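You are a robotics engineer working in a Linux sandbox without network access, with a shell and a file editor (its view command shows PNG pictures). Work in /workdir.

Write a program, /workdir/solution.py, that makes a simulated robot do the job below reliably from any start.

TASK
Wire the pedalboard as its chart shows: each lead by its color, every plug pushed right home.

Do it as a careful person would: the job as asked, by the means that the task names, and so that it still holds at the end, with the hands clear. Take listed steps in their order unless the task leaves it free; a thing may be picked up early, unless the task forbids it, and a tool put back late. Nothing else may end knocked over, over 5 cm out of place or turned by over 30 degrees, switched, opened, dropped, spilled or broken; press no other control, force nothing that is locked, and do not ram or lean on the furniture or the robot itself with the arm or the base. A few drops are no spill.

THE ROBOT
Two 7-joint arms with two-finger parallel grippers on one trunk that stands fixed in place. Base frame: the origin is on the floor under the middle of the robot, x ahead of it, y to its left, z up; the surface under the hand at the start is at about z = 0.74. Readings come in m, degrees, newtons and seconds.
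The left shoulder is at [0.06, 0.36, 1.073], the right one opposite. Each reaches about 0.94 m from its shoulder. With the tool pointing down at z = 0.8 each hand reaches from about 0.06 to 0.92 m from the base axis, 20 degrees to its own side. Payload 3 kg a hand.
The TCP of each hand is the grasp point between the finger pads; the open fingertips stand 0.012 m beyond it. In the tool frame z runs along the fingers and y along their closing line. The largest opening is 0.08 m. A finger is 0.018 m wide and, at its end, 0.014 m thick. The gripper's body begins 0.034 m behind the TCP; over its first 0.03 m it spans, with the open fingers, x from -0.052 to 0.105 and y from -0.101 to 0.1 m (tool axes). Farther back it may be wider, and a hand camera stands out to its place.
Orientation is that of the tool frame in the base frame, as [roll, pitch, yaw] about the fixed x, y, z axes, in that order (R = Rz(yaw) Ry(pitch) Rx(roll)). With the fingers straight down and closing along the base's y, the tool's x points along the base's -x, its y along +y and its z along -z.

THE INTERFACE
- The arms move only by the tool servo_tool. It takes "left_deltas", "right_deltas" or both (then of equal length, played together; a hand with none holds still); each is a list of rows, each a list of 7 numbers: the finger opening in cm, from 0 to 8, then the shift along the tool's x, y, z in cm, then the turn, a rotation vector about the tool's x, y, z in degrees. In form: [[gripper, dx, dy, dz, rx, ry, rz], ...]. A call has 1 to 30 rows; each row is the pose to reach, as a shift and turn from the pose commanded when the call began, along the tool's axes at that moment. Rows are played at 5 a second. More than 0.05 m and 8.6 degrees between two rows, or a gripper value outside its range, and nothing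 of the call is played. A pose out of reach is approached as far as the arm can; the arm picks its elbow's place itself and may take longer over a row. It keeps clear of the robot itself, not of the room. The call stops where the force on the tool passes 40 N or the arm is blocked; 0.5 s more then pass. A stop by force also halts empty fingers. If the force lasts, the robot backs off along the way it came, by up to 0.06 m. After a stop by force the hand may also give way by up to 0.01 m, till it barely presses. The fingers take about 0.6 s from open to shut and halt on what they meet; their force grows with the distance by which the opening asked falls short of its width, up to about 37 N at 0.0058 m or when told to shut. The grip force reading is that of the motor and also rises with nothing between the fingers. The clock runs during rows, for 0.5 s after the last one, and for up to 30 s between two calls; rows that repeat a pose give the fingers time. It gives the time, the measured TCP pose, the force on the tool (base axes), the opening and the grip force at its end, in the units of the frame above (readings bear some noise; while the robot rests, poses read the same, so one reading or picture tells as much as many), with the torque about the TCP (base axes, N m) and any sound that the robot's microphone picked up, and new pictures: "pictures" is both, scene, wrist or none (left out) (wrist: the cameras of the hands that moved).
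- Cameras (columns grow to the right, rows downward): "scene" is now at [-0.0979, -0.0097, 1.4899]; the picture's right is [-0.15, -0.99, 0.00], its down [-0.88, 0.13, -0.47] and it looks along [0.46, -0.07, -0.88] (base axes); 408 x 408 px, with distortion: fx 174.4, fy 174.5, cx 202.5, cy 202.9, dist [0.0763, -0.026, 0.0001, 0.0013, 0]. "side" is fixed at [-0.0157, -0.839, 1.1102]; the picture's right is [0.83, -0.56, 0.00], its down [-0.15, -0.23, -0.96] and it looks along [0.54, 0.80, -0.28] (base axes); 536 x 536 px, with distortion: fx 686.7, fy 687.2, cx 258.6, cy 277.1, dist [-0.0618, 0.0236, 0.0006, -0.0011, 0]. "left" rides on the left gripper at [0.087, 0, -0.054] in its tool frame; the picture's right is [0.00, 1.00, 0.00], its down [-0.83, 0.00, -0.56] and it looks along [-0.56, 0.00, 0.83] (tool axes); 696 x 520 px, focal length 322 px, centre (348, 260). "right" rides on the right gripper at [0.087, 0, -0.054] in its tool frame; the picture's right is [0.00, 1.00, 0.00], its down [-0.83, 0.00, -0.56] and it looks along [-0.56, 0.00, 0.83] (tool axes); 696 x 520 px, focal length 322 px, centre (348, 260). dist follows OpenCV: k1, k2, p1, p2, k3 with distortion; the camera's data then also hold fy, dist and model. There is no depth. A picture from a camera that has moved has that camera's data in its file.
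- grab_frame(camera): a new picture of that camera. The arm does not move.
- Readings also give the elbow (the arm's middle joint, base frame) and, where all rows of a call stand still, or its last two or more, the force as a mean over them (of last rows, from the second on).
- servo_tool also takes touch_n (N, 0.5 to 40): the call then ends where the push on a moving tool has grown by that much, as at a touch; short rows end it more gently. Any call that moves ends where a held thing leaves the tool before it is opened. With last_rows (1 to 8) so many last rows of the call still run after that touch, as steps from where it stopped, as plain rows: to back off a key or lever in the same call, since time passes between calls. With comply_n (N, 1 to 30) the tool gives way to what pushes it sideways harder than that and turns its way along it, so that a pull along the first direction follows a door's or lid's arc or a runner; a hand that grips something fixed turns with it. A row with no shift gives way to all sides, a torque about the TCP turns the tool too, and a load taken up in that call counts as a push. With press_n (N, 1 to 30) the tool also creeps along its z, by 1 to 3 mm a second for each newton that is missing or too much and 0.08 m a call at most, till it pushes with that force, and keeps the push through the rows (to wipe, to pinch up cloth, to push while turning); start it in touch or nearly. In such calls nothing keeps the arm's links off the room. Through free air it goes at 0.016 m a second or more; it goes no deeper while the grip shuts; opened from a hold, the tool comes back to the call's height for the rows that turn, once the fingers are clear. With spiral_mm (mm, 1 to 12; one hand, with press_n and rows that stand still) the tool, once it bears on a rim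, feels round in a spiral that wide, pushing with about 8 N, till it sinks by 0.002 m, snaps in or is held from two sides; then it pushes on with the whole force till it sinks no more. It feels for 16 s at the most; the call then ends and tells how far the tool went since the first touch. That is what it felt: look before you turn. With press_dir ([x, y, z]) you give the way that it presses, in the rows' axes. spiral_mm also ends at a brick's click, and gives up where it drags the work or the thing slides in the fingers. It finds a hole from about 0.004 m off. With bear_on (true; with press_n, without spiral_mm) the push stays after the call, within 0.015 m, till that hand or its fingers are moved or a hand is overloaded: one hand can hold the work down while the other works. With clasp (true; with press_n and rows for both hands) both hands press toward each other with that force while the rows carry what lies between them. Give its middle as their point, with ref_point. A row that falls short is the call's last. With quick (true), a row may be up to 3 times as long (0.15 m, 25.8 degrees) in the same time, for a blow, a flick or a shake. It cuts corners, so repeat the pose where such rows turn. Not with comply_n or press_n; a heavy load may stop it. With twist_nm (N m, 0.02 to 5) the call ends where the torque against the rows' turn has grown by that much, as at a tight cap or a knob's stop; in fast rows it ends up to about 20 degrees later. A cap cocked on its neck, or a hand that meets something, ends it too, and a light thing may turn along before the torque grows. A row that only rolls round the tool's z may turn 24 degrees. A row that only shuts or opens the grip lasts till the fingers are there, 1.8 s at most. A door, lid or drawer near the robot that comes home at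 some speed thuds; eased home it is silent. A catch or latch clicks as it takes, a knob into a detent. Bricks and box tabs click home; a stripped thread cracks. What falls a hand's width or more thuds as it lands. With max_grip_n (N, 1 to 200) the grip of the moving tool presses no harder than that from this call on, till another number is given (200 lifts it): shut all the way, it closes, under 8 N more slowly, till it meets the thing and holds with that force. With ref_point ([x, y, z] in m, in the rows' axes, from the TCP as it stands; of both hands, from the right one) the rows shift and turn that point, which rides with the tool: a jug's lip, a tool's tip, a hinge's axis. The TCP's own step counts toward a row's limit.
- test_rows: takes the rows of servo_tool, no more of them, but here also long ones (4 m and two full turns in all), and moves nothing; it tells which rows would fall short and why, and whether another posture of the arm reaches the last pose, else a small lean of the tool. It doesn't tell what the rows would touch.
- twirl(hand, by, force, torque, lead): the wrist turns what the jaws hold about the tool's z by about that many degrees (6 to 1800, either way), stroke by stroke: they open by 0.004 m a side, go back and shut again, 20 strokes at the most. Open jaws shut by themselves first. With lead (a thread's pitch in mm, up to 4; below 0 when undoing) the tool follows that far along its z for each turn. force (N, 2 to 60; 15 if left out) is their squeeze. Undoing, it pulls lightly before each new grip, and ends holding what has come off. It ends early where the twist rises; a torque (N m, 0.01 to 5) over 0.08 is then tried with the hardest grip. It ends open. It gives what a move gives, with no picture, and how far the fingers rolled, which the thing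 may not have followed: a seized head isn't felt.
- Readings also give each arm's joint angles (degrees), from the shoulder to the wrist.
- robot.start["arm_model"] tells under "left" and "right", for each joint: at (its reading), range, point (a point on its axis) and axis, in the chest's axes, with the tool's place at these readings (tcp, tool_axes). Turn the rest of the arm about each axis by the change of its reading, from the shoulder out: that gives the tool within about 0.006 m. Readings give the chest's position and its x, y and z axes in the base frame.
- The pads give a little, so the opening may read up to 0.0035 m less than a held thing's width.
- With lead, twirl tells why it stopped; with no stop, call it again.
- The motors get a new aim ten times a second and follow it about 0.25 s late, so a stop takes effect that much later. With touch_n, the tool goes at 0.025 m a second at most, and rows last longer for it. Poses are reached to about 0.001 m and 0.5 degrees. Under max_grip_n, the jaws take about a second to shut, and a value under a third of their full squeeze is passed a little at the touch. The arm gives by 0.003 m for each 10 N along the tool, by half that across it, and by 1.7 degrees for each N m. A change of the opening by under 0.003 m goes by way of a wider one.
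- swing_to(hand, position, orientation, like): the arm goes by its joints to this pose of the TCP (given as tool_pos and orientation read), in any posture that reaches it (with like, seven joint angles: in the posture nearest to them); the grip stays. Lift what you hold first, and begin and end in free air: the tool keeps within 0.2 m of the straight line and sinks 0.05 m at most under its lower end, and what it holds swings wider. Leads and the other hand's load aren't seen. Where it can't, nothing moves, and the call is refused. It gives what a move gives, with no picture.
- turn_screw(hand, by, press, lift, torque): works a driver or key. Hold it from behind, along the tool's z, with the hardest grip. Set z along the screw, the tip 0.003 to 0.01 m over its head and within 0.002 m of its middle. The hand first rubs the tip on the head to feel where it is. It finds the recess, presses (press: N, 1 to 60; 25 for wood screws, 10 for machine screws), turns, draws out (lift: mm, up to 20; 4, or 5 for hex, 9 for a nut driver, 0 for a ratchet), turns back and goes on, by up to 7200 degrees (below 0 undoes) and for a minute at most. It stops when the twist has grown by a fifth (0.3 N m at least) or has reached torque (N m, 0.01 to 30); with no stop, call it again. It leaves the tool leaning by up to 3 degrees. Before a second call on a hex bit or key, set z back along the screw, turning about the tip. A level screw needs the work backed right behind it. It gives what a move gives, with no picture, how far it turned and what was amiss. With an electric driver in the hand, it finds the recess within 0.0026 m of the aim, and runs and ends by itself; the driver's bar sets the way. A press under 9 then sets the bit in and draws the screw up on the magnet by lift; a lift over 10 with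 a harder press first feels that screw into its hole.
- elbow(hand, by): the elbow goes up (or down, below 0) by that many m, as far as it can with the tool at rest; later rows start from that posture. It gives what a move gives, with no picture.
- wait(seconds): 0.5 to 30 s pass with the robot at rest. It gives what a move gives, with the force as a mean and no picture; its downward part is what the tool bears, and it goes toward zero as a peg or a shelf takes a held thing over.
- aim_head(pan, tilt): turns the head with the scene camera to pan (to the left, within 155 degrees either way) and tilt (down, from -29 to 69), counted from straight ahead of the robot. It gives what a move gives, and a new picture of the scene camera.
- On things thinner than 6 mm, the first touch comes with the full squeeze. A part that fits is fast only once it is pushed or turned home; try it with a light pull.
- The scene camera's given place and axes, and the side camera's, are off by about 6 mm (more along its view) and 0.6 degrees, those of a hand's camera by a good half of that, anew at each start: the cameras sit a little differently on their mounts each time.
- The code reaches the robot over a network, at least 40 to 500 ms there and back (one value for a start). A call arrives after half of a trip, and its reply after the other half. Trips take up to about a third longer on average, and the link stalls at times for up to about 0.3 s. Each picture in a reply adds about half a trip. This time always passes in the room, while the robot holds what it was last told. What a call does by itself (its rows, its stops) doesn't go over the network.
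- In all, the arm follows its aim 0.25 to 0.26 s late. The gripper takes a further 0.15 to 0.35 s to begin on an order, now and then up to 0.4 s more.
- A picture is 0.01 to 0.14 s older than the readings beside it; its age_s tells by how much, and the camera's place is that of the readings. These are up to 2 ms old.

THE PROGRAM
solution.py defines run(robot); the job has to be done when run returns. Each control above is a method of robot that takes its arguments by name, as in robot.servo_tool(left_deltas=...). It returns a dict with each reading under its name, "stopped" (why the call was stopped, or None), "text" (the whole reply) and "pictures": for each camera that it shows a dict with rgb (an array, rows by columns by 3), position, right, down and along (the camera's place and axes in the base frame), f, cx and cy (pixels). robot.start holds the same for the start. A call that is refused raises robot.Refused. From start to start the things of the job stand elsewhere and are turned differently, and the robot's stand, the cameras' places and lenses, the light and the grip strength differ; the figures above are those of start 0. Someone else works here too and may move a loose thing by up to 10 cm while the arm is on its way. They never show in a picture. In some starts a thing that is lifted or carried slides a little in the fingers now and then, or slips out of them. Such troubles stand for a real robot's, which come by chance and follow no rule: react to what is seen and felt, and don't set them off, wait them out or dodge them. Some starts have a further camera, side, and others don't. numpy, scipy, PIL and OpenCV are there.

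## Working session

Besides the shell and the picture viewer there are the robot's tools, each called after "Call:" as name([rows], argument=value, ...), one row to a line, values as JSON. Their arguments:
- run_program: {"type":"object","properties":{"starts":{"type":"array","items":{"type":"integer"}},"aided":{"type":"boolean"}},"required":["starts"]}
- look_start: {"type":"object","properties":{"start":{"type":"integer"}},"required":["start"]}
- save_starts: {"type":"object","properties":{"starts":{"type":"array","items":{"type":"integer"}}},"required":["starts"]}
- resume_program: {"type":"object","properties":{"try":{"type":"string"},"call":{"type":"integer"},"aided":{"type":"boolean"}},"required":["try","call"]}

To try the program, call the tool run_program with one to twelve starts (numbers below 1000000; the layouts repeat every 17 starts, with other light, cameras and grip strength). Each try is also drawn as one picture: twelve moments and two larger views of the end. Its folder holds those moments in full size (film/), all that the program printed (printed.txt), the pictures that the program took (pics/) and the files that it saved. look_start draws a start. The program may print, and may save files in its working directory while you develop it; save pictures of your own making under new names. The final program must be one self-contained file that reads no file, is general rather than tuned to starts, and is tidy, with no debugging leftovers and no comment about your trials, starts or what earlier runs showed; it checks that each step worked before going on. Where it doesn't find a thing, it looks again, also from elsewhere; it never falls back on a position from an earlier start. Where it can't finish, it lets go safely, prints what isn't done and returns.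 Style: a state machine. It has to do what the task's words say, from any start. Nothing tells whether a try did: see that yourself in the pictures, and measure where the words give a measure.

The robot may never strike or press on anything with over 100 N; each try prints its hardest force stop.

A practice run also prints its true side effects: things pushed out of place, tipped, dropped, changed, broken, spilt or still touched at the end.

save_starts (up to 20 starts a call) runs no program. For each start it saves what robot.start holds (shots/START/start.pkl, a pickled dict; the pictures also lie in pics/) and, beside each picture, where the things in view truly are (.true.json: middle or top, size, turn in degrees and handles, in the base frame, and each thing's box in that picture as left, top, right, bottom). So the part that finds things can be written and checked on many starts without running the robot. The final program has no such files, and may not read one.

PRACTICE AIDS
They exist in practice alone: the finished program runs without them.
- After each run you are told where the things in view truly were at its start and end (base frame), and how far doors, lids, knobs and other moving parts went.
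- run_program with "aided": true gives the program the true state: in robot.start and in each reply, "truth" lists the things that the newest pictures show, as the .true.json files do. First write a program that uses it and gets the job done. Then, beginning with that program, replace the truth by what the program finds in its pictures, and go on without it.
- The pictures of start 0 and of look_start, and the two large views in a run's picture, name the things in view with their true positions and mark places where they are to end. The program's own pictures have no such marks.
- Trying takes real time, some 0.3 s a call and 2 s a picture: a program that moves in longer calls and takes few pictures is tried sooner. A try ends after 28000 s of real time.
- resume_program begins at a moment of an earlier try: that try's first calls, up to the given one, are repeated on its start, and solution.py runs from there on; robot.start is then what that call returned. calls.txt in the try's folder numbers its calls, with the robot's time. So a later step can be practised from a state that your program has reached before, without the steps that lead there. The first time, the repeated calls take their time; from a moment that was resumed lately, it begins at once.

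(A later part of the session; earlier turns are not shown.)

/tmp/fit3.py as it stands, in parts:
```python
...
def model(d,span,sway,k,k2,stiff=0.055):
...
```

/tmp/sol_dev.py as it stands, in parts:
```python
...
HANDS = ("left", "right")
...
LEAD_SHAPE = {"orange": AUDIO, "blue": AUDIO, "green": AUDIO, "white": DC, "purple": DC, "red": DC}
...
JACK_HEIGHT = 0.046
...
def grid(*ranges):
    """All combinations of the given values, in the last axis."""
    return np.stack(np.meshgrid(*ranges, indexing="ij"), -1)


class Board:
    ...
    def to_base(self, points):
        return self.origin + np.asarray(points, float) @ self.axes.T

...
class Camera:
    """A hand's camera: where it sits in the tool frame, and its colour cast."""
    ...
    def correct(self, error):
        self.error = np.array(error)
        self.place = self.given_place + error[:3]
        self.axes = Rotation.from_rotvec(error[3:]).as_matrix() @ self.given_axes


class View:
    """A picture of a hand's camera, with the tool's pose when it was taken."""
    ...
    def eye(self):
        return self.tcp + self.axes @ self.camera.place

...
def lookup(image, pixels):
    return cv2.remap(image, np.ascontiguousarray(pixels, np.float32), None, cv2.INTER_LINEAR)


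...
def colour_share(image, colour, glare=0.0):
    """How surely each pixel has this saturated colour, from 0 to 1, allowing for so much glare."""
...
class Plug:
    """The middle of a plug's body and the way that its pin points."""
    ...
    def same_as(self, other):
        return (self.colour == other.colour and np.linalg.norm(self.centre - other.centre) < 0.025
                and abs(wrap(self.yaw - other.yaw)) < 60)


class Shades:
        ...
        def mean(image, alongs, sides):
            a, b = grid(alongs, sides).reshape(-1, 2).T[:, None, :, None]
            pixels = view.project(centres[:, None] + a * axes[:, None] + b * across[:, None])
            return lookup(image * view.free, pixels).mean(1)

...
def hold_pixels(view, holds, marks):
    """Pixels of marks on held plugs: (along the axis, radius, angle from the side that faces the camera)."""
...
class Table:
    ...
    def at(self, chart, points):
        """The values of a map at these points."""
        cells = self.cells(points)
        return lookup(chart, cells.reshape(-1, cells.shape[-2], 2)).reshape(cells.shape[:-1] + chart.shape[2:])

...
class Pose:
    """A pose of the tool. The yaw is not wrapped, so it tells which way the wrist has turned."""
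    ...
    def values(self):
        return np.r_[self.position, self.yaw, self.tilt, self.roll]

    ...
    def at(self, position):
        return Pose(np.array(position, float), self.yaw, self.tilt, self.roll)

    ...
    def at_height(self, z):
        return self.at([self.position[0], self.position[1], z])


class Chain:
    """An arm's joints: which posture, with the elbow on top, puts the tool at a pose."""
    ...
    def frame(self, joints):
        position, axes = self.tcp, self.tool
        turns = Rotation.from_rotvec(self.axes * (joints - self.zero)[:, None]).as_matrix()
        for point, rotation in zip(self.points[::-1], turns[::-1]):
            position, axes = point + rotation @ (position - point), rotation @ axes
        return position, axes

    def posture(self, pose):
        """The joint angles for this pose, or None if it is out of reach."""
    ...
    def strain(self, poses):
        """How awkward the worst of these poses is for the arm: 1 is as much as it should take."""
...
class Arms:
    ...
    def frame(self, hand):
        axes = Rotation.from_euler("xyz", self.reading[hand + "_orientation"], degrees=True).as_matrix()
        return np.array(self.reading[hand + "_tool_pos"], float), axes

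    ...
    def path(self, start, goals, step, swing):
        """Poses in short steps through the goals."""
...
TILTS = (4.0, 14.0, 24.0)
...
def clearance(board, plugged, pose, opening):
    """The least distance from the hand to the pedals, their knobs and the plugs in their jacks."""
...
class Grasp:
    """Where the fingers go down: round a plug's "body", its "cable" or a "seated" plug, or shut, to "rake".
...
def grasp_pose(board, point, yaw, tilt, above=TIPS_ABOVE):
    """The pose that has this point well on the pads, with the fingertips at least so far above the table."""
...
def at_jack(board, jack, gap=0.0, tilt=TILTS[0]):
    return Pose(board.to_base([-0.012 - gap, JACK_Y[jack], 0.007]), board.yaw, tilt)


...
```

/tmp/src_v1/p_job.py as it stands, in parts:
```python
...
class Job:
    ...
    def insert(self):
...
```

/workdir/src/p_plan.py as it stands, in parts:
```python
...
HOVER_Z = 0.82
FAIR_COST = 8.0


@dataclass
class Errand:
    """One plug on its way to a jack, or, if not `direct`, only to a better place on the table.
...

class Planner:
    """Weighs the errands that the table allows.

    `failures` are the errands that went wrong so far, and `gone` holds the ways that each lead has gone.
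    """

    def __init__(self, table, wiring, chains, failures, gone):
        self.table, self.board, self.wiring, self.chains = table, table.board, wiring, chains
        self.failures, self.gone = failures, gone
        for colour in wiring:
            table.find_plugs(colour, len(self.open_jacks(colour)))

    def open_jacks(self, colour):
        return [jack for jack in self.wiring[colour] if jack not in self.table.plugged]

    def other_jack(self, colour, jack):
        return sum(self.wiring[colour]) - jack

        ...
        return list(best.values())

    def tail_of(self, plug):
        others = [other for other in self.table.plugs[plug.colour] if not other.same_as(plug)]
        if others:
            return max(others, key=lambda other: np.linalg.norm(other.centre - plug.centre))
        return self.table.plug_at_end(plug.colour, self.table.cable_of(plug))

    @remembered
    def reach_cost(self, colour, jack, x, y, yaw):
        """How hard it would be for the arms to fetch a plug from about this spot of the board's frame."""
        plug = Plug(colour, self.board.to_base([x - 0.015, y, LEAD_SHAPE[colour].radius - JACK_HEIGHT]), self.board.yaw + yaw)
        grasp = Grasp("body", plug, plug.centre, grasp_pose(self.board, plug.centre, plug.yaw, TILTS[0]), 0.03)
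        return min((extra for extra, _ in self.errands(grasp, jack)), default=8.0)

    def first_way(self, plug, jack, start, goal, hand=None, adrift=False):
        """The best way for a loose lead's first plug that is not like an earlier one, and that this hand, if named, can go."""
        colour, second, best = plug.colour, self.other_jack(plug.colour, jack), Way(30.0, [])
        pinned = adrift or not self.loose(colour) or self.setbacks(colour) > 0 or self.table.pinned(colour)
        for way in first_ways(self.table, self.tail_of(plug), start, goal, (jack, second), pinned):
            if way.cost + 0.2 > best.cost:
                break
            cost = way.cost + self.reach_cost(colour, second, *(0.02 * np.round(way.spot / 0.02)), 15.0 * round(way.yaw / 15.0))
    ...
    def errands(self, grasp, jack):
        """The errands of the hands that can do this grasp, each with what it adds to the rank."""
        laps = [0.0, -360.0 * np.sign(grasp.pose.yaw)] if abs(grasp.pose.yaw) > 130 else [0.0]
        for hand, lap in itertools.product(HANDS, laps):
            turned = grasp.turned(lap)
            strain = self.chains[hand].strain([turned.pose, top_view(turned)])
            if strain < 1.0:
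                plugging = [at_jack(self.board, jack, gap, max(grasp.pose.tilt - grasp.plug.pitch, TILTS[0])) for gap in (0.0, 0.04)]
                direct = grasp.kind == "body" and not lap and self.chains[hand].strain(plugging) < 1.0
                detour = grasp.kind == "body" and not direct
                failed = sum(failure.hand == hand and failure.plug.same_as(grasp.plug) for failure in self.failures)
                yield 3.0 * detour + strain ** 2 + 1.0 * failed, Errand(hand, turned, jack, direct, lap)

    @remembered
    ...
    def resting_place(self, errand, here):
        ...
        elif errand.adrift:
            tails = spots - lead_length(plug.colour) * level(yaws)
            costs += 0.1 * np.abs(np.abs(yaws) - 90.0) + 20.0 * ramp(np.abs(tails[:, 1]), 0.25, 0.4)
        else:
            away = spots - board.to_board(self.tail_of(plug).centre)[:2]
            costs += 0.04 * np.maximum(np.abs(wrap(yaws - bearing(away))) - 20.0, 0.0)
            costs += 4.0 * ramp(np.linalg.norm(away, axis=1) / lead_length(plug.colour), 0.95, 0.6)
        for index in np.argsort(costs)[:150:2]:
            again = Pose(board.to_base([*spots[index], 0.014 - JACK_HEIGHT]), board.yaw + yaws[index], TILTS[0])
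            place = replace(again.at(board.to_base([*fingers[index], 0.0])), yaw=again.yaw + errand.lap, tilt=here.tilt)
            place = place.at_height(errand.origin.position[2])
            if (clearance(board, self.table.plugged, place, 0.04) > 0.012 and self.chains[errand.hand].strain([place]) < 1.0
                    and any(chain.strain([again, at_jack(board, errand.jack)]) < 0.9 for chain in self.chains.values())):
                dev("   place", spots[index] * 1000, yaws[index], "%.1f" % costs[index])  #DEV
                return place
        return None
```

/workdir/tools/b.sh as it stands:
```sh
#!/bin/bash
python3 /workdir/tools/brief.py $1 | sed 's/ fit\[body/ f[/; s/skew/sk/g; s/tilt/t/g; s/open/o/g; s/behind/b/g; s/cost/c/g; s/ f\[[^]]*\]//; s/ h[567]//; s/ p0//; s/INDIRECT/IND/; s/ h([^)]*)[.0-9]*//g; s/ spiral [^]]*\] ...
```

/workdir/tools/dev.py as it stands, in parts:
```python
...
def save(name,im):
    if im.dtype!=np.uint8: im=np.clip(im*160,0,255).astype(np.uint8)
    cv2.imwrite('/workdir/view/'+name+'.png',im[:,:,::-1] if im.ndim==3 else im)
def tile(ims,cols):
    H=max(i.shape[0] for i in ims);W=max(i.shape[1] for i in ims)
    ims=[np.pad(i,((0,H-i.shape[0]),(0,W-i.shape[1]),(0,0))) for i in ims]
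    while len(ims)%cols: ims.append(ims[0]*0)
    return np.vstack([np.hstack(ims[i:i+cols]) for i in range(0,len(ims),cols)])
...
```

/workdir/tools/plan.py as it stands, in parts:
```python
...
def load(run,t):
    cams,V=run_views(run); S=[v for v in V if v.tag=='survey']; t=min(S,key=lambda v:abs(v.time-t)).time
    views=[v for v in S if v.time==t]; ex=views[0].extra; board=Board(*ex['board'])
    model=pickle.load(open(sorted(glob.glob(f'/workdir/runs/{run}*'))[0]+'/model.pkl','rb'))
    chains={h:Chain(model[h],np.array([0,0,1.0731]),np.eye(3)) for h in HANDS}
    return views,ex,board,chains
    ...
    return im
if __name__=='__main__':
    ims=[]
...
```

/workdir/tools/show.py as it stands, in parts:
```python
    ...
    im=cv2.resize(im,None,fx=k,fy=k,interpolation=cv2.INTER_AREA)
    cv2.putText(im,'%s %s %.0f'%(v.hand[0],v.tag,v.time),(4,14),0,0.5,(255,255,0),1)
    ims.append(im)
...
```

```bash
cd /workdir && cat /tmp/bash_jobs.1000/2290898bbe1b/stdout; cat > /tmp/reach2.py <<'EOF'
import sys,pickle,glob; sys.path.insert(0,'/workdir/tools')
from dev import *
rows=[]
for run in sorted(glob.glob('/workdir/runs/0[12]*_start*')):
    try:
        L=pickle.load(open(run+'/views.pkl','rb')); m=pickle.load(open(run+'/model.pkl','rb')); b=Board(*[l for l in L if l['tag']=='survey'][0]['extra']['board'])
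    except Exception: continue
    n=int(run.split('start')[1].split('_')[0])
    if n in [r[0] for r in rows]: continue
    ch={h:Chain(m[h],np.array([0,0,1.0731]),np.eye(3)) for h in HANDS}
    S={j:{h:[ch[h].strain([at_jack(b,j,g)]) for g in (0,0.04)] for h in HANDS} for j in (1,2,10,11,12)}
    worst=max(S,key=lambda j:min(max(S[j][h]) for h in HANDS))
    q=lambda h,g:(lambda p: None if p is None else np.round(p).astype(int)[[0,2,3,5]])(ch[h].posture(at_jack(b,worst,g)))
    rows.append((n,min(max(S[worst][h]) for h in HANDS),worst,{h[0]:np.round(S[worst][h],2).tolist() for h in HANDS},b.origin[:2]*1000,round(b.yaw),q('left',0),q('right',0.04)))
for r in sorted(rows,key=lambda r:-r[1])[:14]: print(r[0],'L%d'%(r[0]%17),'%.2f'%r[1],*r[2:])
EOF
python3 /tmp/reach2.py
```

```text
0 L0 0.73 12 {'l': [1.08, 0.51], 'r': [0.48, 0.73]} [532.4 -93.6] -4 [58 -1 33 67] [  8  -2 156   6]
51 L0 0.73 12 {'l': [1.13, 0.52], 'r': [0.48, 0.73]} [532.3 -93.7] -4 [58 -1 31 68] [  8  -2 155   6]
68 L0 0.73 12 {'l': [1.1, 0.52], 'r': [0.48, 0.73]} [532.6 -93.5] -4 [58 -1 32 67] [  8  -2 155   6]
64 L13 0.45 12 {'l': [0.45, 0.27], 'r': [0.57, 0.81]} [521.5 -72.9] -5 [58 -1 59 54] [ 12  -3 158   5]
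81 L13 0.45 12 {'l': [0.45, 0.27], 'r': [0.57, 0.81]} [521.2 -72.6] -5 [58 -1 59 54] [ 12  -3 158   5]
30 L13 0.45 12 {'l': [0.45, 0.27], 'r': [0.57, 0.81]} [521.8 -72.7] -5 [58 -1 59 54] [ 12  -3 158   5]
3 L3 0.37 1 {'l': [0.29, 0.54], 'r': [0.37, 0.12]} [540.7  67.4] 0 [ 13  -1 143  12] [57 -1 73 48]
71 L3 0.37 1 {'l': [0.29, 0.54], 'r': [0.37, 0.12]} [540.7  67.4] 1 [ 13  -1 143  12] [57 -1 73 48]
37 L3 0.37 1 {'l': [0.29, 0.54], 'r': [0.37, 0.11]} [540.6  67.2] 1 [ 13  -1 143  12] [57 -1 73 48]
20 L3 0.36 1 {'l': [0.29, 0.55], 'r': [0.36, 0.11]} [540.4  67.2] 1 [ 13  -1 143  12] [57 -1 73 48]
74 L6 0.23 12 {'l': [0.45, 0.19], 'r': [0.01, 0.23]} [563.   -8.3] 5 [50 -1 59 54] [ 15  -1 141  13]
23 L6 0.23 12 {'l': [0.45, 0.19], 'r': [0.01, 0.23]} [562.9  -8.4] 5 [50 -1 59 55] [ 15  -1 141  13]
91 L6 0.23 12 {'l': [0.45, 0.19], 'r': [0.01, 0.23]} [562.8  -8.4] 5 [50 -1 59 55] [ 15  -1 141  13]
40 L6 0.22 12 {'l': [0.45, 0.19], 'r': [0.01, 0.22]} [562.2  -7.9] 5 [50 -1 59 54] [ 15  -1 141  13]
```

```bash
cd /workdir && tools/b.sh 026_start68 200 | head -14; grep -n "place" runs/026_start68/log.txt | head -12; tools/b.sh 024_start51 200 | head -8;  cat /tmp/bash_jobs.1000/2290898bbe1b/stdout
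```

```text
##### 026_start68
 67: L green 11 (d34 y-82 yaw-78 s1.00) [sk-64 t24 o71 b-3 z16 c3.3] shut 12.4 LAY_DOWN place [-150. -225.] -90.0 1.7
 136: L green 11 IND (d151 y-239 yaw-92 s0.99) [cable sk0 z14 c6.1] cable 0.80 [0. 0. 0.] shut 3.8 LAY_DOWN place [-150. -270.] -90.0 0.7
 198: L green 11 IND (d159 y-271 yaw-92 s0.98) [cable sk0 z14 c6.1] cable 0.81 [0. 0. 0.] shut 4.1 LAY_DOWN place [-180. -255.] -90.0 1.3
 270: L green 11 IND (d189 y-29 yaw-265 s1.00) [sk-43 z17 c3.2] shut 12.4 LAY_DOWN place [-140. -30.] 70.0 0.4
 354: L green 11 IND (d144 y-28 yaw-283 s1.00) [sk-58 z17 c3.8] shut 12.5 LAY_DOWN place [-140. 15.] 70.0 0.4
 437: L green 11 IND (d141 y15 yaw-288 s1.00) [sk-64 z17 c4.1] shut 12.9 LAY_DOWN place [-140. 60.] 70.0 0.5
 522: L green 11 IND (d140 y59 yaw-288 s1.00) [sk-64 z17 c5.1] shut 12.2 LAY_DOWN place [-140. 150.] 90.0 0.8
 602: L green 11 (d140 y168 yaw81 s1.00) [sk0 z14 c0.0] shut 12.4 P31/14*
 714: R green 10 (d160 y-54 yaw104 s1.00) [sk0 z17 c1.5] down True [-0.3 0.5 3.3] [-0.5 0.4 2.] shut 12.2 P31/16*
 788: R purple 9 (d51 y74 yaw84 s1.00) [sk64 t14 o68 b-3 z15 c3.0] shut 9.9 P10/23*
 912: R purple 5 (d140 y145 yaw84 s0.99) [sk0 z14 c0.0] shut 10.1 P9/22*
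 990: L red 12 IND (d169 y105 yaw82 s1.00) [sk0 z14 c1.5] shut 10.2 LAY_DOWN place [-140. 120.] 70.0 0.4
 1075: L red 12 IND (d140 y121 yaw69 s1.00) [sk0 z14 c0.0] shut 10.1 LAY_DOWN place [-140. 150.] 70.0 0.3
26:   place [-150. -225.] -90.0 1.7
50:   place [-150. -270.] -90.0 0.7
74:   place [-180. -255.] -90.0 1.3
97:   place [-140.  -30.] 70.0 0.4
120:   place [-140.   15.] 70.0 0.4
143:   place [-140.   60.] 70.0 0.5
166:   place [-140.  150.] 90.0 0.8
305:   place [-140.  120.] 70.0 0.4
328:   place [-140.  150.] 70.0 0.3
351:   place [-150.  180.] 70.0 0.2
374:   place [-140.  210.] 70.0 0.2
397:   place [-150.  240.] 70.0 0.2
##### 024_start51
 55: R green 11 (d33 y-83 yaw-79 s1.00) [sk-64 t24 o71 b-3 z17 c3.5] shut 12.3 GIVE_UP_JACK !! move failed in move give_up_jack None {'right': array([21.9, -0.7, -12.6, 0. , -0.1, -0.1])} {'right': ar
 139: L green 11 (d45 y-84 yaw24 s0.99) [sk0 t24 o27 b2 z17 c0.6] shut 12.3 P29/18*
 229: L green 10 (d136 y-65 yaw64 s0.90) [sk0 z17 c1.5] shut 12.2 P31/14*
 296: R purple 9 (d51 y76 yaw82 s1.00) [sk64 t14 o68 b-3 z16 c3.0] shut 10.0 sp snap P8/20
 405: R purple 5 (d132 y147 yaw87 s1.00) [sk0 z15 c0.0] shut 10.0 P10/19*
 470: R red 12 IND (d106 y-293 yaw-82 s0.96) [cable sk0 z15 c4.7] cable 0.78 [0. 0. 0.] shut 1.8 LAY_DOWN place [-170. -285.] -70.0 0.6 !! move failed in move set_down None {'right': array([1.3, 0.4, 
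 531: R red 12 IND (d167 y107 yaw94 s1.00) [cable sk0 z15 c5.1] cable 0.77 [0. 0. 0.] shut 2.3 LAY_DOWN place [-140. 90.] 70.0 0.3
```

```bash
cd /workdir && cat src/o_ways.py; python3 tools/plan.py 026_start68:1075 | cut -c1-200; cat /tmp/bash_jobs.1000/2290898bbe1b/stdout
```

```text
# ---------------------------------------------------------------- where to carry a plug

CARRY_HEIGHT = 0.095
HANG_CLEAR = 0.03
STIFF_LENGTH = 0.055

# How a cable shoves its free end about: the least share of its length that it spans, the most that it sways,
# and how readily it straightens while it pushes. A thick cable may spring straight or buckle; a thin one is limp.
SPRINGY, BUCKLED, LIMP = (0.97, 85.0, 2.5), (0.8, 130.0, 0.0), (0.3, 130.0, 0.0)
CABLE_PLAY = {"orange": (SPRINGY, BUCKLED), "green": (SPRINGY, BUCKLED), "blue": ((0.83, 85.0, 2.0), BUCKLED),
              "white": (LIMP,), "purple": (LIMP,), "red": (LIMP,)}


@dataclass(frozen=True)
class Way:
    """The poses through which a lead's first plug goes, and the spot and the yaw, in the board's frame, where its tail ends."""
    cost: float
    vias: list
    spot: np.ndarray = None
    yaw: float = 0.0

    def likeness(self, other):
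        gaps = self.spot - other.spot, self.vias[-1].position - other.vias[-1].position
        return ramp(sum(map(np.linalg.norm, gaps)), 0.1, 0.01)


def lead_length(colour):
    """From the middle of one plug to that of the other."""
    return CABLE_LENGTH[colour] + 2 * LEAD_SHAPE[colour].cone + LEAD_SHAPE[colour].body


def root_at(jack):
    """Where the cable leaves a plug in this jack, in the board's frame."""
    shape = JACKS[jack][2]
    return np.array([-shape.body - shape.cone, JACK_Y[jack]])


def final_bend(first, second):
    """By how much a cable turns on its way from one jack to the other."""
    return -180.0 if JACK_Y[second] > JACK_Y[first] else 180.0


def turn_left(spots, yaws, first, second):
    """The yaws, from the board's, of plugs whose cable comes from `first`, counted so that no loop is left at 0."""
    chord = wrap(bearing(spots - root_at(first)) - 180.0)
    return chord + wrap(yaws - 180.0 - chord) - final_bend(first, second)


def arc_end(length, bends):
    """Where a cable that leaves the pedals squarely ends if it bends evenly."""
    bends = np.radians(bends)
    return -length * np.stack([np.sinc(bends / np.pi), bends / 2 * np.sinc(bends / 2 / np.pi) ** 2], -1)


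def spot_costs(table, crowding, spots, yaws):
    """How hard plugs would be to pick up from these spots of the board's frame."""
    lack = spots[:, 0] + 0.07 + 0.045 * np.abs(np.sin(np.radians(yaws)))
    points = table.board.to_base(np.c_[spots, 0 * yaws])
    return table.at(crowding, points) + 5.0 * ramp(lack, -0.02, 0.06) + 20.0 * ramp(np.abs(spots[:, 1]), 0.3, 0.4)


def drag(tail, board, ways, play):
    """Follows a lead's other plug on its leash; `ways` hold x, y, height and yaw of the carried one.

    Gives the tail's tracks since it last hung free, its last yaws, the least share of the leash
    that was drawn out, and how far the cable pushed the tail instead of pulling it.
    """
    leash, (span, sway, spring) = lead_length(tail.colour) - STIFF_LENGTH, play
    tracks = np.tile(board.to_board(tail.centre)[:2], (len(ways), 1, 1))
    pointing = np.tile(level(tail.yaw - board.yaw), (len(ways), 1))
    drawn, pushed = np.ones(len(ways)), np.zeros(len(ways))
    for leg, share in itertools.product(range(ways.shape[1] - 1), np.linspace(0.125, 1.0, 8)):
        hand = (1 - share) * ways[:, leg] + share * ways[:, leg + 1]
        anchor, back = hand[:, :2] - STIFF_LENGTH * level(hand[:, 3]), hand[:, 3] + 180.0
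        distance = np.linalg.norm(tracks[:, -1] - anchor, axis=1)
        reach = 0.97 * np.sqrt(np.maximum(leash ** 2 - hand[:, 2] ** 2, 0.0))
        shove = np.maximum(span * reach - distance, 0.0)
        away = level(back + np.clip(wrap(bearing(tracks[:, -1] - anchor) - back), -sway, sway) * np.exp(-spring * shove / leash))
        spots = anchor + np.clip(distance, span * reach, reach)[:, None] * away
        hangs = hand[:, 2] > lead_length(tail.colour) + HANG_CLEAR / 2
        stands = (hand[:, 2] > 0.88 * leash) & ~hangs
        spots[stands] = tracks[stands, -1]
        pointing = unit(pointing + np.linalg.norm(spots - tracks[:, -1], axis=1, keepdims=True) / 0.03 * away)
        drawn = np.minimum(drawn, np.hypot(distance, hand[:, 2]) / leash)
        pushed += shove
        tracks = np.hstack([tracks, spots[:, None]])
        tracks[hangs], drawn[hangs], pushed[hangs] = spots[hangs, None], 1.0, 0.0
        pointing[hangs] = unit(spots - ways[:, -1, :2])[hangs]
    return tracks, bearing(pointing), drawn, pushed


def low_ways(start, goal):
    """Ways on which the lead's tail is towed over the table."""
    vias = grid([-0.12, -0.16, -0.2], np.arange(-0.28, 0.281, 0.04), [CARRY_HEIGHT], [(start[3] + goal[3]) / 2]).reshape(-1, 4)
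    return np.stack(np.broadcast_arrays(start, start, start, np.vstack([(start + goal) / 2, vias]), goal), 1)


def high_ways(start, goal, colour):
    """Ways on which the lead is lifted till it hangs free, and its tail is set down on the way to the jack.

    A thick cable comes down in line with the held plug, so that plug is turned along the board meanwhile.
    """
    height = lead_length(colour) + HANG_CLEAR
    top = np.r_[np.clip(start[0], -0.16, -0.1), np.clip(start[1], -0.25, 0.25), height, start[3]]
    if LEAD_SHAPE[colour] is AUDIO:
        lows = grid(np.arange(-0.16, -0.09, 0.02), goal[1] + np.arange(-0.15, 0.151, 0.03), [CARRY_HEIGHT], [-90.0, 90.0]).reshape(-1, 4)
        highs = np.c_[lows[:, :2] - (lead_length(colour) - 0.1) * level(lows[:, 3]), np.full(len(lows), height), lows[:, 3]]
    else:
        lows, highs = goal, grid(np.arange(-0.185, -0.05, 0.025), np.arange(-0.34, 0.341, 0.03), [height], [goal[3]]).reshape(-1, 4)
    return np.stack(np.broadcast_arrays(start, top, highs, lows, goal), 1)


def first_ways(table, tail, start, goal, jacks, pinned):
    """Ways for a loose lead's first plug, the best first; they differ in where they leave its tail.

    `jacks` are the jacks for this plug and for the tail. A lead that is `pinned` under others must be lifted free.
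    """
    board = table.board
    start, goal = (np.r_[board.to_board(pose.position)[:2], CARRY_HEIGHT, pose.yaw - board.yaw] for pose in (start, goal))
    ways = np.vstack([low_ways(start, goal), high_ways(start, goal, tail.colour)])
    ways = np.hstack([ways, ways[:, -1:] + np.array([[0.0, 0.0, JACK_HEIGHT - CARRY_HEIGHT, 0.0], [0.055, 0.0, JACK_HEIGHT - CARRY_HEIGHT, 0.0]])])
    outcomes = [drag(tail, board, ways, play) for play in CABLE_PLAY[tail.colour]]
    awkward = np.mean([spot_costs(table, table.crowding(tail, 0.018), tracks[:, -1], yaws) for tracks, yaws, _, _ in outcomes], 0)
    tracks, yaws, drawn, pushed = outcomes[0]
    spots, tracks = tracks[:, -1], board.to_base(np.dstack([tracks, 0 * tracks[..., :1]]))
    turns = turn_left(spots, yaws, *jacks)
    low = 10.0 * pinned + 20.0 * pushed + 10.0 * (table.at(table.margin, board.to_base(ways[:, 3, :3] * [1, 1, 0])) < 0.04)
    costs = (awkward + np.where(ways[:, 2, 2] > CARRY_HEIGHT, 1.5, low)
             + 3.0 * np.linalg.norm(np.diff(tracks, axis=1), axis=-1).sum(1) + 5.0 * pushed
             + 4.0 * ramp(drawn, 0.8, 0.4) + 1.0 * table.at(table.loops, tracks).max(1)
             + 4.0 * table.at(table.brink(tail.colour), tracks[:, 17:]).max(1)
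             + 4.0 * ramp(table.at(table.margin, tracks[:, 17:]).min(1), 0.04, -0.03)
             + 3.0 * ramp(turns, 110.0, 170.0) + 3.0 * ramp(turns, -160.0, -230.0) + 3.0 * ramp(np.abs(turns), 190.0, 260.0)
             + 3.0 * ramp(np.abs(wrap(yaws - bearing(spots - root_at(jacks[0])))), 60.0, 130.0))
    for index in np.argsort(costs)[:60]:
        vias = [Pose(board.to_base([x, y, height - JACK_HEIGHT]), board.yaw + yaw, TILTS[0]) for x, y, height, yaw in ways[index, 1:4]]
        yield Way(float(costs[index]), vias, spots[index], turns[index])


def u_turn(board, length, start, goal, bend):
    """A way along which a cable that is plugged in bends as an even arc. `bend` is its bend at the start."""
    shares = np.linspace(0.0, 1.0, 9)
    arc = arc_end(length, bend + shares * (goal.yaw - start.yaw))
    bulges = (arc - arc[0] - np.outer(shares, arc[-1] - arc[0])) @ board.axes[:, :2].T
    return [Pose.of(start.values + share * (goal.values - start.values)).shifted(0.7 * bulge) for share, bulge in zip(shares, bulges)]
   order ['red', 'blue', 'white', 'orange']
   red 6 (d140 y121 h6 yaw69 p0 s1.00) 8.8 [body skew0 tilt4 open25 behind2 z14 cost0.0]
   red 12 (d140 y121 h6 yaw69 p0 s1.00) 3.0 [body skew0 tilt4 open25 behind2 z14 cost0.0]
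   red 6 (d127 y-276 h6 yaw-65 p0 s1.00) 10.5 [body skew0 tilt4 open25 behind2 z14 cost0.0]
   red 12 (d127 y-276 h6 yaw-65 p0 s1.00) 0.1 [body skew0 tilt4 open25 behind2 z14 cost0.0]
026_start68:1075 1.6 0.7 31.6 ('left', 'red', 12, np.False_, '(d140 y121 h6 yaw69 p0 s1.00)', '[body skew0 tilt4 open25 behind2 z14 cost0.0]')
   place [-150.  150.] 70.0 0.3
```

```bash
cd /workdir && cp -r src /tmp/src_026 && python3 - <<'EOF'
import re
p='src/p_plan.py'; s=open(p).read()
s=s.replace('''class Planner:
    """Weighs the errands that the table allows.

    `failures` are the errands that went wrong so far, and `gone` holds the ways that each lead has gone.
    """

    def __init__(self, table, wiring, chains, failures, gone):
        self.table, self.board, self.wiring, self.chains = table, table.board, wiring, chains
        self.failures, self.gone = failures, gone
''','''class History:
    """The errands that went wrong and those that were only detours, and the ways that each lead has gone."""

    def __init__(self):
        self.failures, self.detours = [], []
        self.gone = collections.defaultdict(list)

    def forgive(self, colour):
        for errands in (self.failures, self.detours):
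            errands[:] = [errand for errand in errands if errand.plug.colour != colour]


class Planner:
    """Weighs the errands that the table allows."""

    def __init__(self, table, wiring, chains, history):
        self.table, self.board, self.wiring, self.chains = table, table.board, wiring, chains
        self.failures, self.detours, self.gone = history.failures, history.detours, history.gone
''')
s=s.replace('''    @remembered
    def reach_cost(self, colour, jack, x, y, yaw):
        """How hard it would be for the arms to fetch a plug from about this spot of the board's frame."""
        plug = Plug(colour, self.board.to_base([x - 0.015, y, LEAD_SHAPE[colour].radius - JACK_HEIGHT]), self.board.yaw + yaw)
        grasp = Grasp("body", plug, plug.centre, grasp_pose(self.board, plug.centre, plug.yaw, TILTS[0]), 0.03)
        return min((extra for extra, _ in self.errands(grasp, jack)), default=8.0)
''','''    @remembered
    def reach_cost(self, colour, jack, x, y, yaw):
        """How hard it would be for the arms to fetch a plug from about this spot of the board's frame."""
        plug = Plug(colour, self.board.to_base([x - 0.015, y, LEAD_SHAPE[colour].radius - JACK_HEIGHT]), self.board.yaw + yaw)
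        grasp = Grasp("body", plug, plug.centre, grasp_pose(self.board, plug.centre, plug.yaw, TILTS[0]), 0.03)
        return min((extra for extra, _ in self.errands(grasp, jack)), default=8.0)
''')
s=s.replace('''                detour = grasp.kind == "body" and not direct
                failed = sum(failure.hand == hand and failure.plug.same_as(grasp.plug) for failure in self.failures)
                yield 3.0 * detour + strain ** 2 + 1.0 * failed, Errand(hand, turned, jack, direct, lap)
''','''                detours = 0 if direct else (grasp.kind == "body") + sum(detour.jack == jack for detour in self.detours)
                failed = sum(failure.hand == hand and failure.plug.same_as(grasp.plug) for failure in self.failures)
                yield DETOUR_COST * detours + strain ** 2 + 1.0 * failed, Errand(hand, turned, jack, direct, lap)
''')
s=s.replace('FAIR_COST = 8.0\n','FAIR_COST = 8.0\nDETOUR_COST = 3.0\n')
s=s.replace('''            again = Pose(board.to_base([*spots[index], 0.014 - JACK_HEIGHT]), board.yaw + yaws[index], TILTS[0])
            place = replace(again.at(board.to_base([*fingers[index], 0.0])), yaw=again.yaw + errand.lap, tilt=here.tilt)
            place = place.at_height(errand.origin.position[2])
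            if (clearance(board, self.table.plugged, place, 0.04) > 0.012 and self.chains[errand.hand].strain([place]) < 1.0
                    and any(chain.strain([again, at_jack(board, errand.jack)]) < 0.9 for chain in self.chains.values())):
''','''            place = Pose(board.to_base([*fingers[index], 0.0]), board.yaw + yaws[index] + errand.lap, here.tilt)
            place = place.at_height(errand.origin.position[2])
            if (clearance(board, self.table.plugged, place, 0.04) > 0.012 and self.chains[errand.hand].strain([place]) < 1.0
                    and self.reach_cost(plug.colour, errand.jack, *spots[index], yaws[index]) < DETOUR_COST):
''')
open(p,'w').write(s)
EOF
cat /tmp/bash_jobs.1000/2290898bbe1b/stdout
```

```text
019_start50 921
019_start51 955
019_start52 985
019_start56 1009
019_start58 1033
019_start59 1057
019_start62 1074
019_start64 1102
019_start65 1126
019_start67 1150
024_start51 1176
024_start62 1200
024_start69 1231
024_start70 1257
024_start74 1288
024_start76 1313
024_start78 1341
024_start80 1366
024_start81 1390
024_start84 1414
026_start68 1446
026_start71 1473
026_start72 1498
026_start73 1526
026_start75 1550
026_start77 1574
026_start82 1602
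026_start83 1631
026_start91 1655
026_start95 1679
```

```bash
cd /workdir && cat > /tmp/drape2.py <<'EOF'
import sys,pickle; sys.path.insert(0,'/workdir/tools')
from dev import *
H=pickle.load(open('/tmp/held.pkl','rb'))
def view_of(h):
    k=Camera.__new__(Camera); k.f=322.4; k.centre=np.array([347.5,259.5]); k.given_place,k.given_axes=h['given']; k.white=h['white']; k.correct(h['error'])
    im=np.zeros((520,696,3),np.uint8); im[300:520,250:450]=h['crop']
    v=View.__new__(View); v.camera,v.rgb,v.tcp,v.axes,v.opening=k,im,h['tcp'],h['axes'],h['opening']; return v
def stats(v,col,hold):
    shape=LEAD_SHAPE[col]; half=shape.body/2
    out=[]
    for marks in (grid(np.linspace(-half,half,24),[shape.radius],np.linspace(-50,50,11)), grid(np.linspace(half+0.001,half+shape.pin,16),[shape.pin_radius],np.linspace(-60,60,7))):
        px=hold_pixels(v,hold,marks.reshape(-1,3))
        image=lookup(v.rgb,px[None]).astype(np.float32)/v.camera.white
        sh={c:float(colour_share(image,c).mean()) for c in LEAD_SHAPE if c not in(col,'white')}
        c=max(sh,key=sh.get); out+=[sh[c],c]
    return out
def crop(h,text):
    im=np.clip(255*(h['crop'].astype(np.float32)/h['white']/1.3)**.8,0,255).astype(np.uint8)[::-1,::-1]
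    im=np.ascontiguousarray(im[20:200,35:170]); im=cv2.resize(im,None,fx=1.4,fy=1.4)
    cv2.putText(im,'%s %s %.0f'%(h['run'][1:3],h['run'][9:],h['t']),(2,12),0,0.42,(255,255,0),1); cv2.putText(im,text,(2,245),0,0.42,(255,255,0),1); return im
if __name__=='__main__':
    for h in H: h['s']=stats(view_of(h),h['col'],h['hold'])
    for k,name in ((0,'a'),(2,'b')):
        S=sorted([h for h in H if h['ag']>0.3],key=lambda h:-h['s'][k])
        print(np.round([h['s'][k] for h in S[:60]],2).tolist())
        save(name,tile([crop(h,'%.2f %s a%.2f'%(h['s'][k],h['s'][k+1],h['ag'])) for h in S[:32]],8))
EOF
python3 /tmp/drape2.py
```

```text
[0.5, 0.38, 0.35, 0.33, 0.32, 0.28, 0.26, 0.24, 0.2, 0.2, 0.18, 0.12, 0.12, 0.1, 0.09, 0.08, 0.05, 0.05, 0.05, 0.05, 0.05, 0.05, 0.04, 0.04, 0.04, 0.04, 0.04, 0.04, 0.04, 0.04, 0.04, 0.04, 0.04, 0.04, 0.03, 0.03, 0.03, 0.03, 0.03, 0.03, 0.03, 0.03, 0.03, 0.03, 0.03, 0.03, 0.03, 0.03, 0.03, 0.03, 0.03, 0.03, 0.03, 0.03, 0.03, 0.03, 0.03, 0.03, 0.03, 0.03]
[0.67, 0.52, 0.52, 0.51, 0.51, 0.51, 0.49, 0.49, 0.48, 0.47, 0.46, 0.46, 0.45, 0.45, 0.45, 0.45, 0.43, 0.43, 0.43, 0.43, 0.43, 0.43, 0.42, 0.41, 0.41, 0.41, 0.41, 0.4, 0.4, 0.4, 0.4, 0.4, 0.4, 0.39, 0.39, 0.39, 0.39, 0.39, 0.39, 0.39, 0.39, 0.39, 0.39, 0.39, 0.39, 0.38, 0.38, 0.38, 0.38, 0.38, 0.37, 0.37, 0.37, 0.37, 0.37, 0.37, 0.37, 0.36, 0.36, 0.36]
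```

View /workdir/view/a.png

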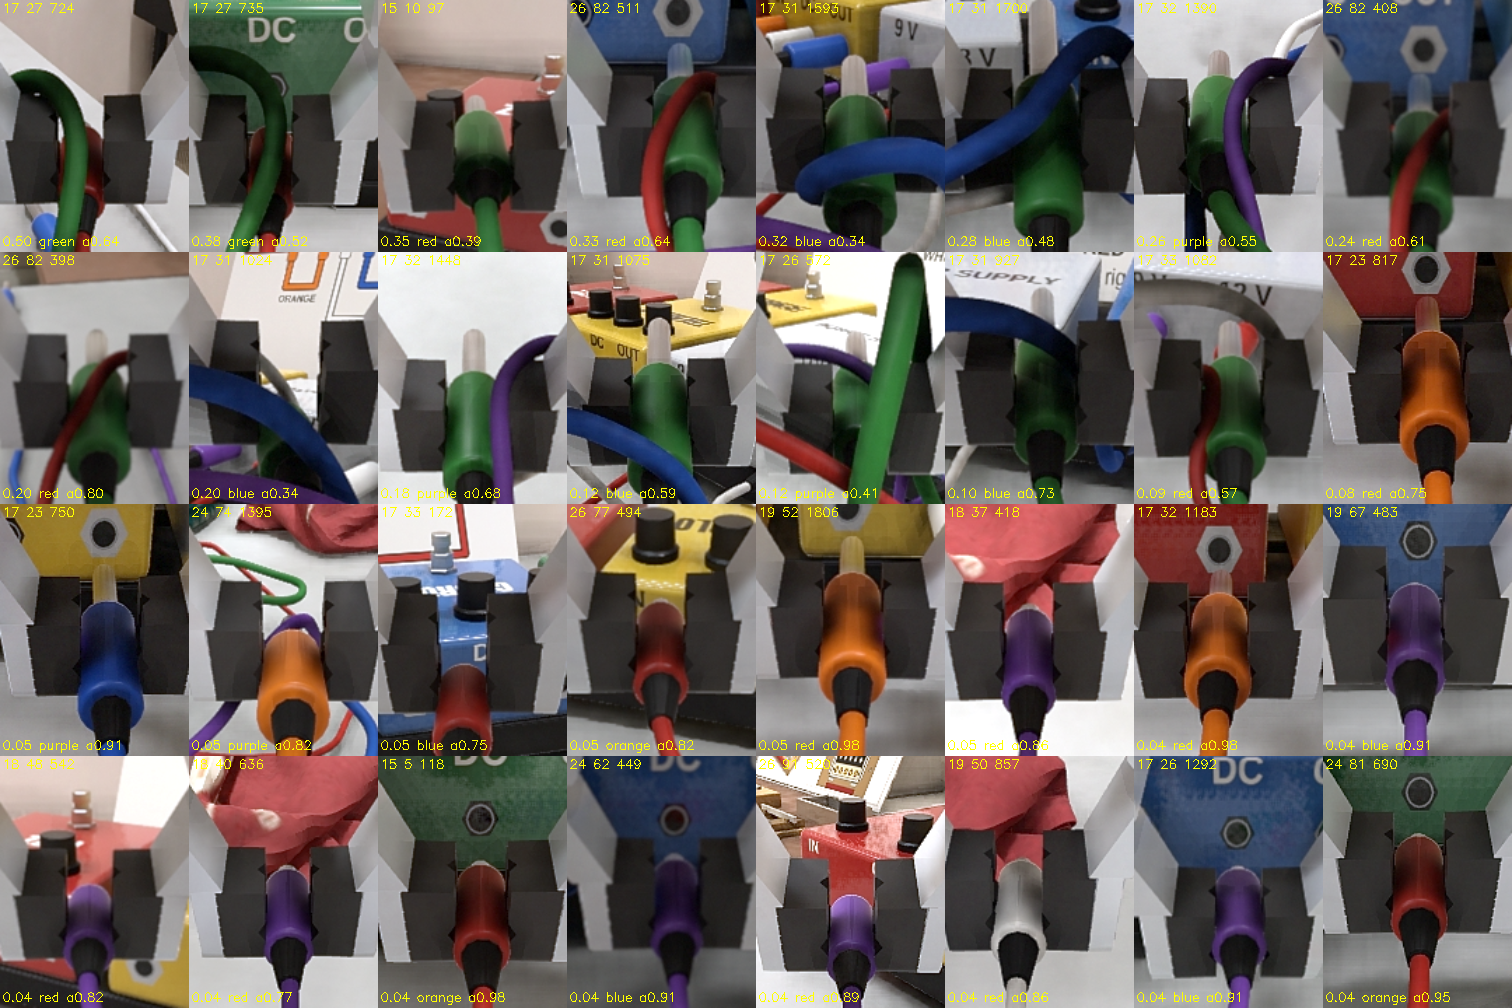

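```bash
cd /workdir && sed -i 's/sh={c:float(colour_share(image,c).mean())/sh={c:float(colour_share(image,c,-0.15 if len(out) else 0).mean())/; s/grid(np.linspace(-half,half,24)/grid(np.linspace(-half,half-0.003,24)/; s/np.linspace(half+0.001,half+shape.pin,16),\[shape.pin_radius\],np.linspace(-60,60,7)/np.linspace(half+0.003,half+0.7*shape.pin,16),[shape.pin_radius],np.linspace(-30,30,5)/' /tmp/drape2.py && python3 /tmp/drape2.py; tools/b.sh 024_start74 250 | sed -n '/^ *13[0-9][0-9]:\| 13[0-9][0-9]:/,$p' | head -5
```

```text
[0.5, 0.39, 0.35, 0.34, 0.34, 0.27, 0.26, 0.25, 0.21, 0.2, 0.2, 0.14, 0.1, 0.09, 0.06, 0.06, 0.06, 0.05, 0.04, 0.04, 0.03, 0.03, 0.03, 0.03, 0.03, 0.03, 0.03, 0.03, 0.03, 0.03, 0.03, 0.02, 0.02, 0.02, 0.02, 0.02, 0.02, 0.02, 0.02, 0.02, 0.02, 0.02, 0.02, 0.02, 0.02, 0.02, 0.02, 0.02, 0.02, 0.02, 0.02, 0.02, 0.02, 0.02, 0.02, 0.02, 0.02, 0.02, 0.02, 0.02]
[0.67, 0.37, 0.35, 0.28, 0.28, 0.27, 0.26, 0.26, 0.25, 0.25, 0.25, 0.25, 0.25, 0.24, 0.21, 0.2, 0.2, 0.19, 0.19, 0.18, 0.18, 0.18, 0.18, 0.16, 0.16, 0.16, 0.16, 0.15, 0.15, 0.15, 0.15, 0.15, 0.14, 0.14, 0.14, 0.14, 0.14, 0.13, 0.13, 0.13, 0.13, 0.12, 0.12, 0.12, 0.12, 0.12, 0.12, 0.12, 0.12, 0.11, 0.11, 0.11, 0.11, 0.11, 0.11, 0.11, 0.11, 0.11, 0.11, 0.11]
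 1365: L orange 2 (d121 y33 yaw-90 s1.00) [sk0 z17 c7.6] down True [-0.2 1. 3.1] [-0.5 0.1 2.1] shut 12.6 P31/17*
 1432: R white 3 (d232 y114 yaw90 s1.00) [sk0 z14 c0.0] shut 10.1 P10/18*
 1507: L white 7 (d221 y-124 yaw-114 s1.00) [sk0 z14 c0.0] shut 10.0 sp snap P10/13
 end 1582
```

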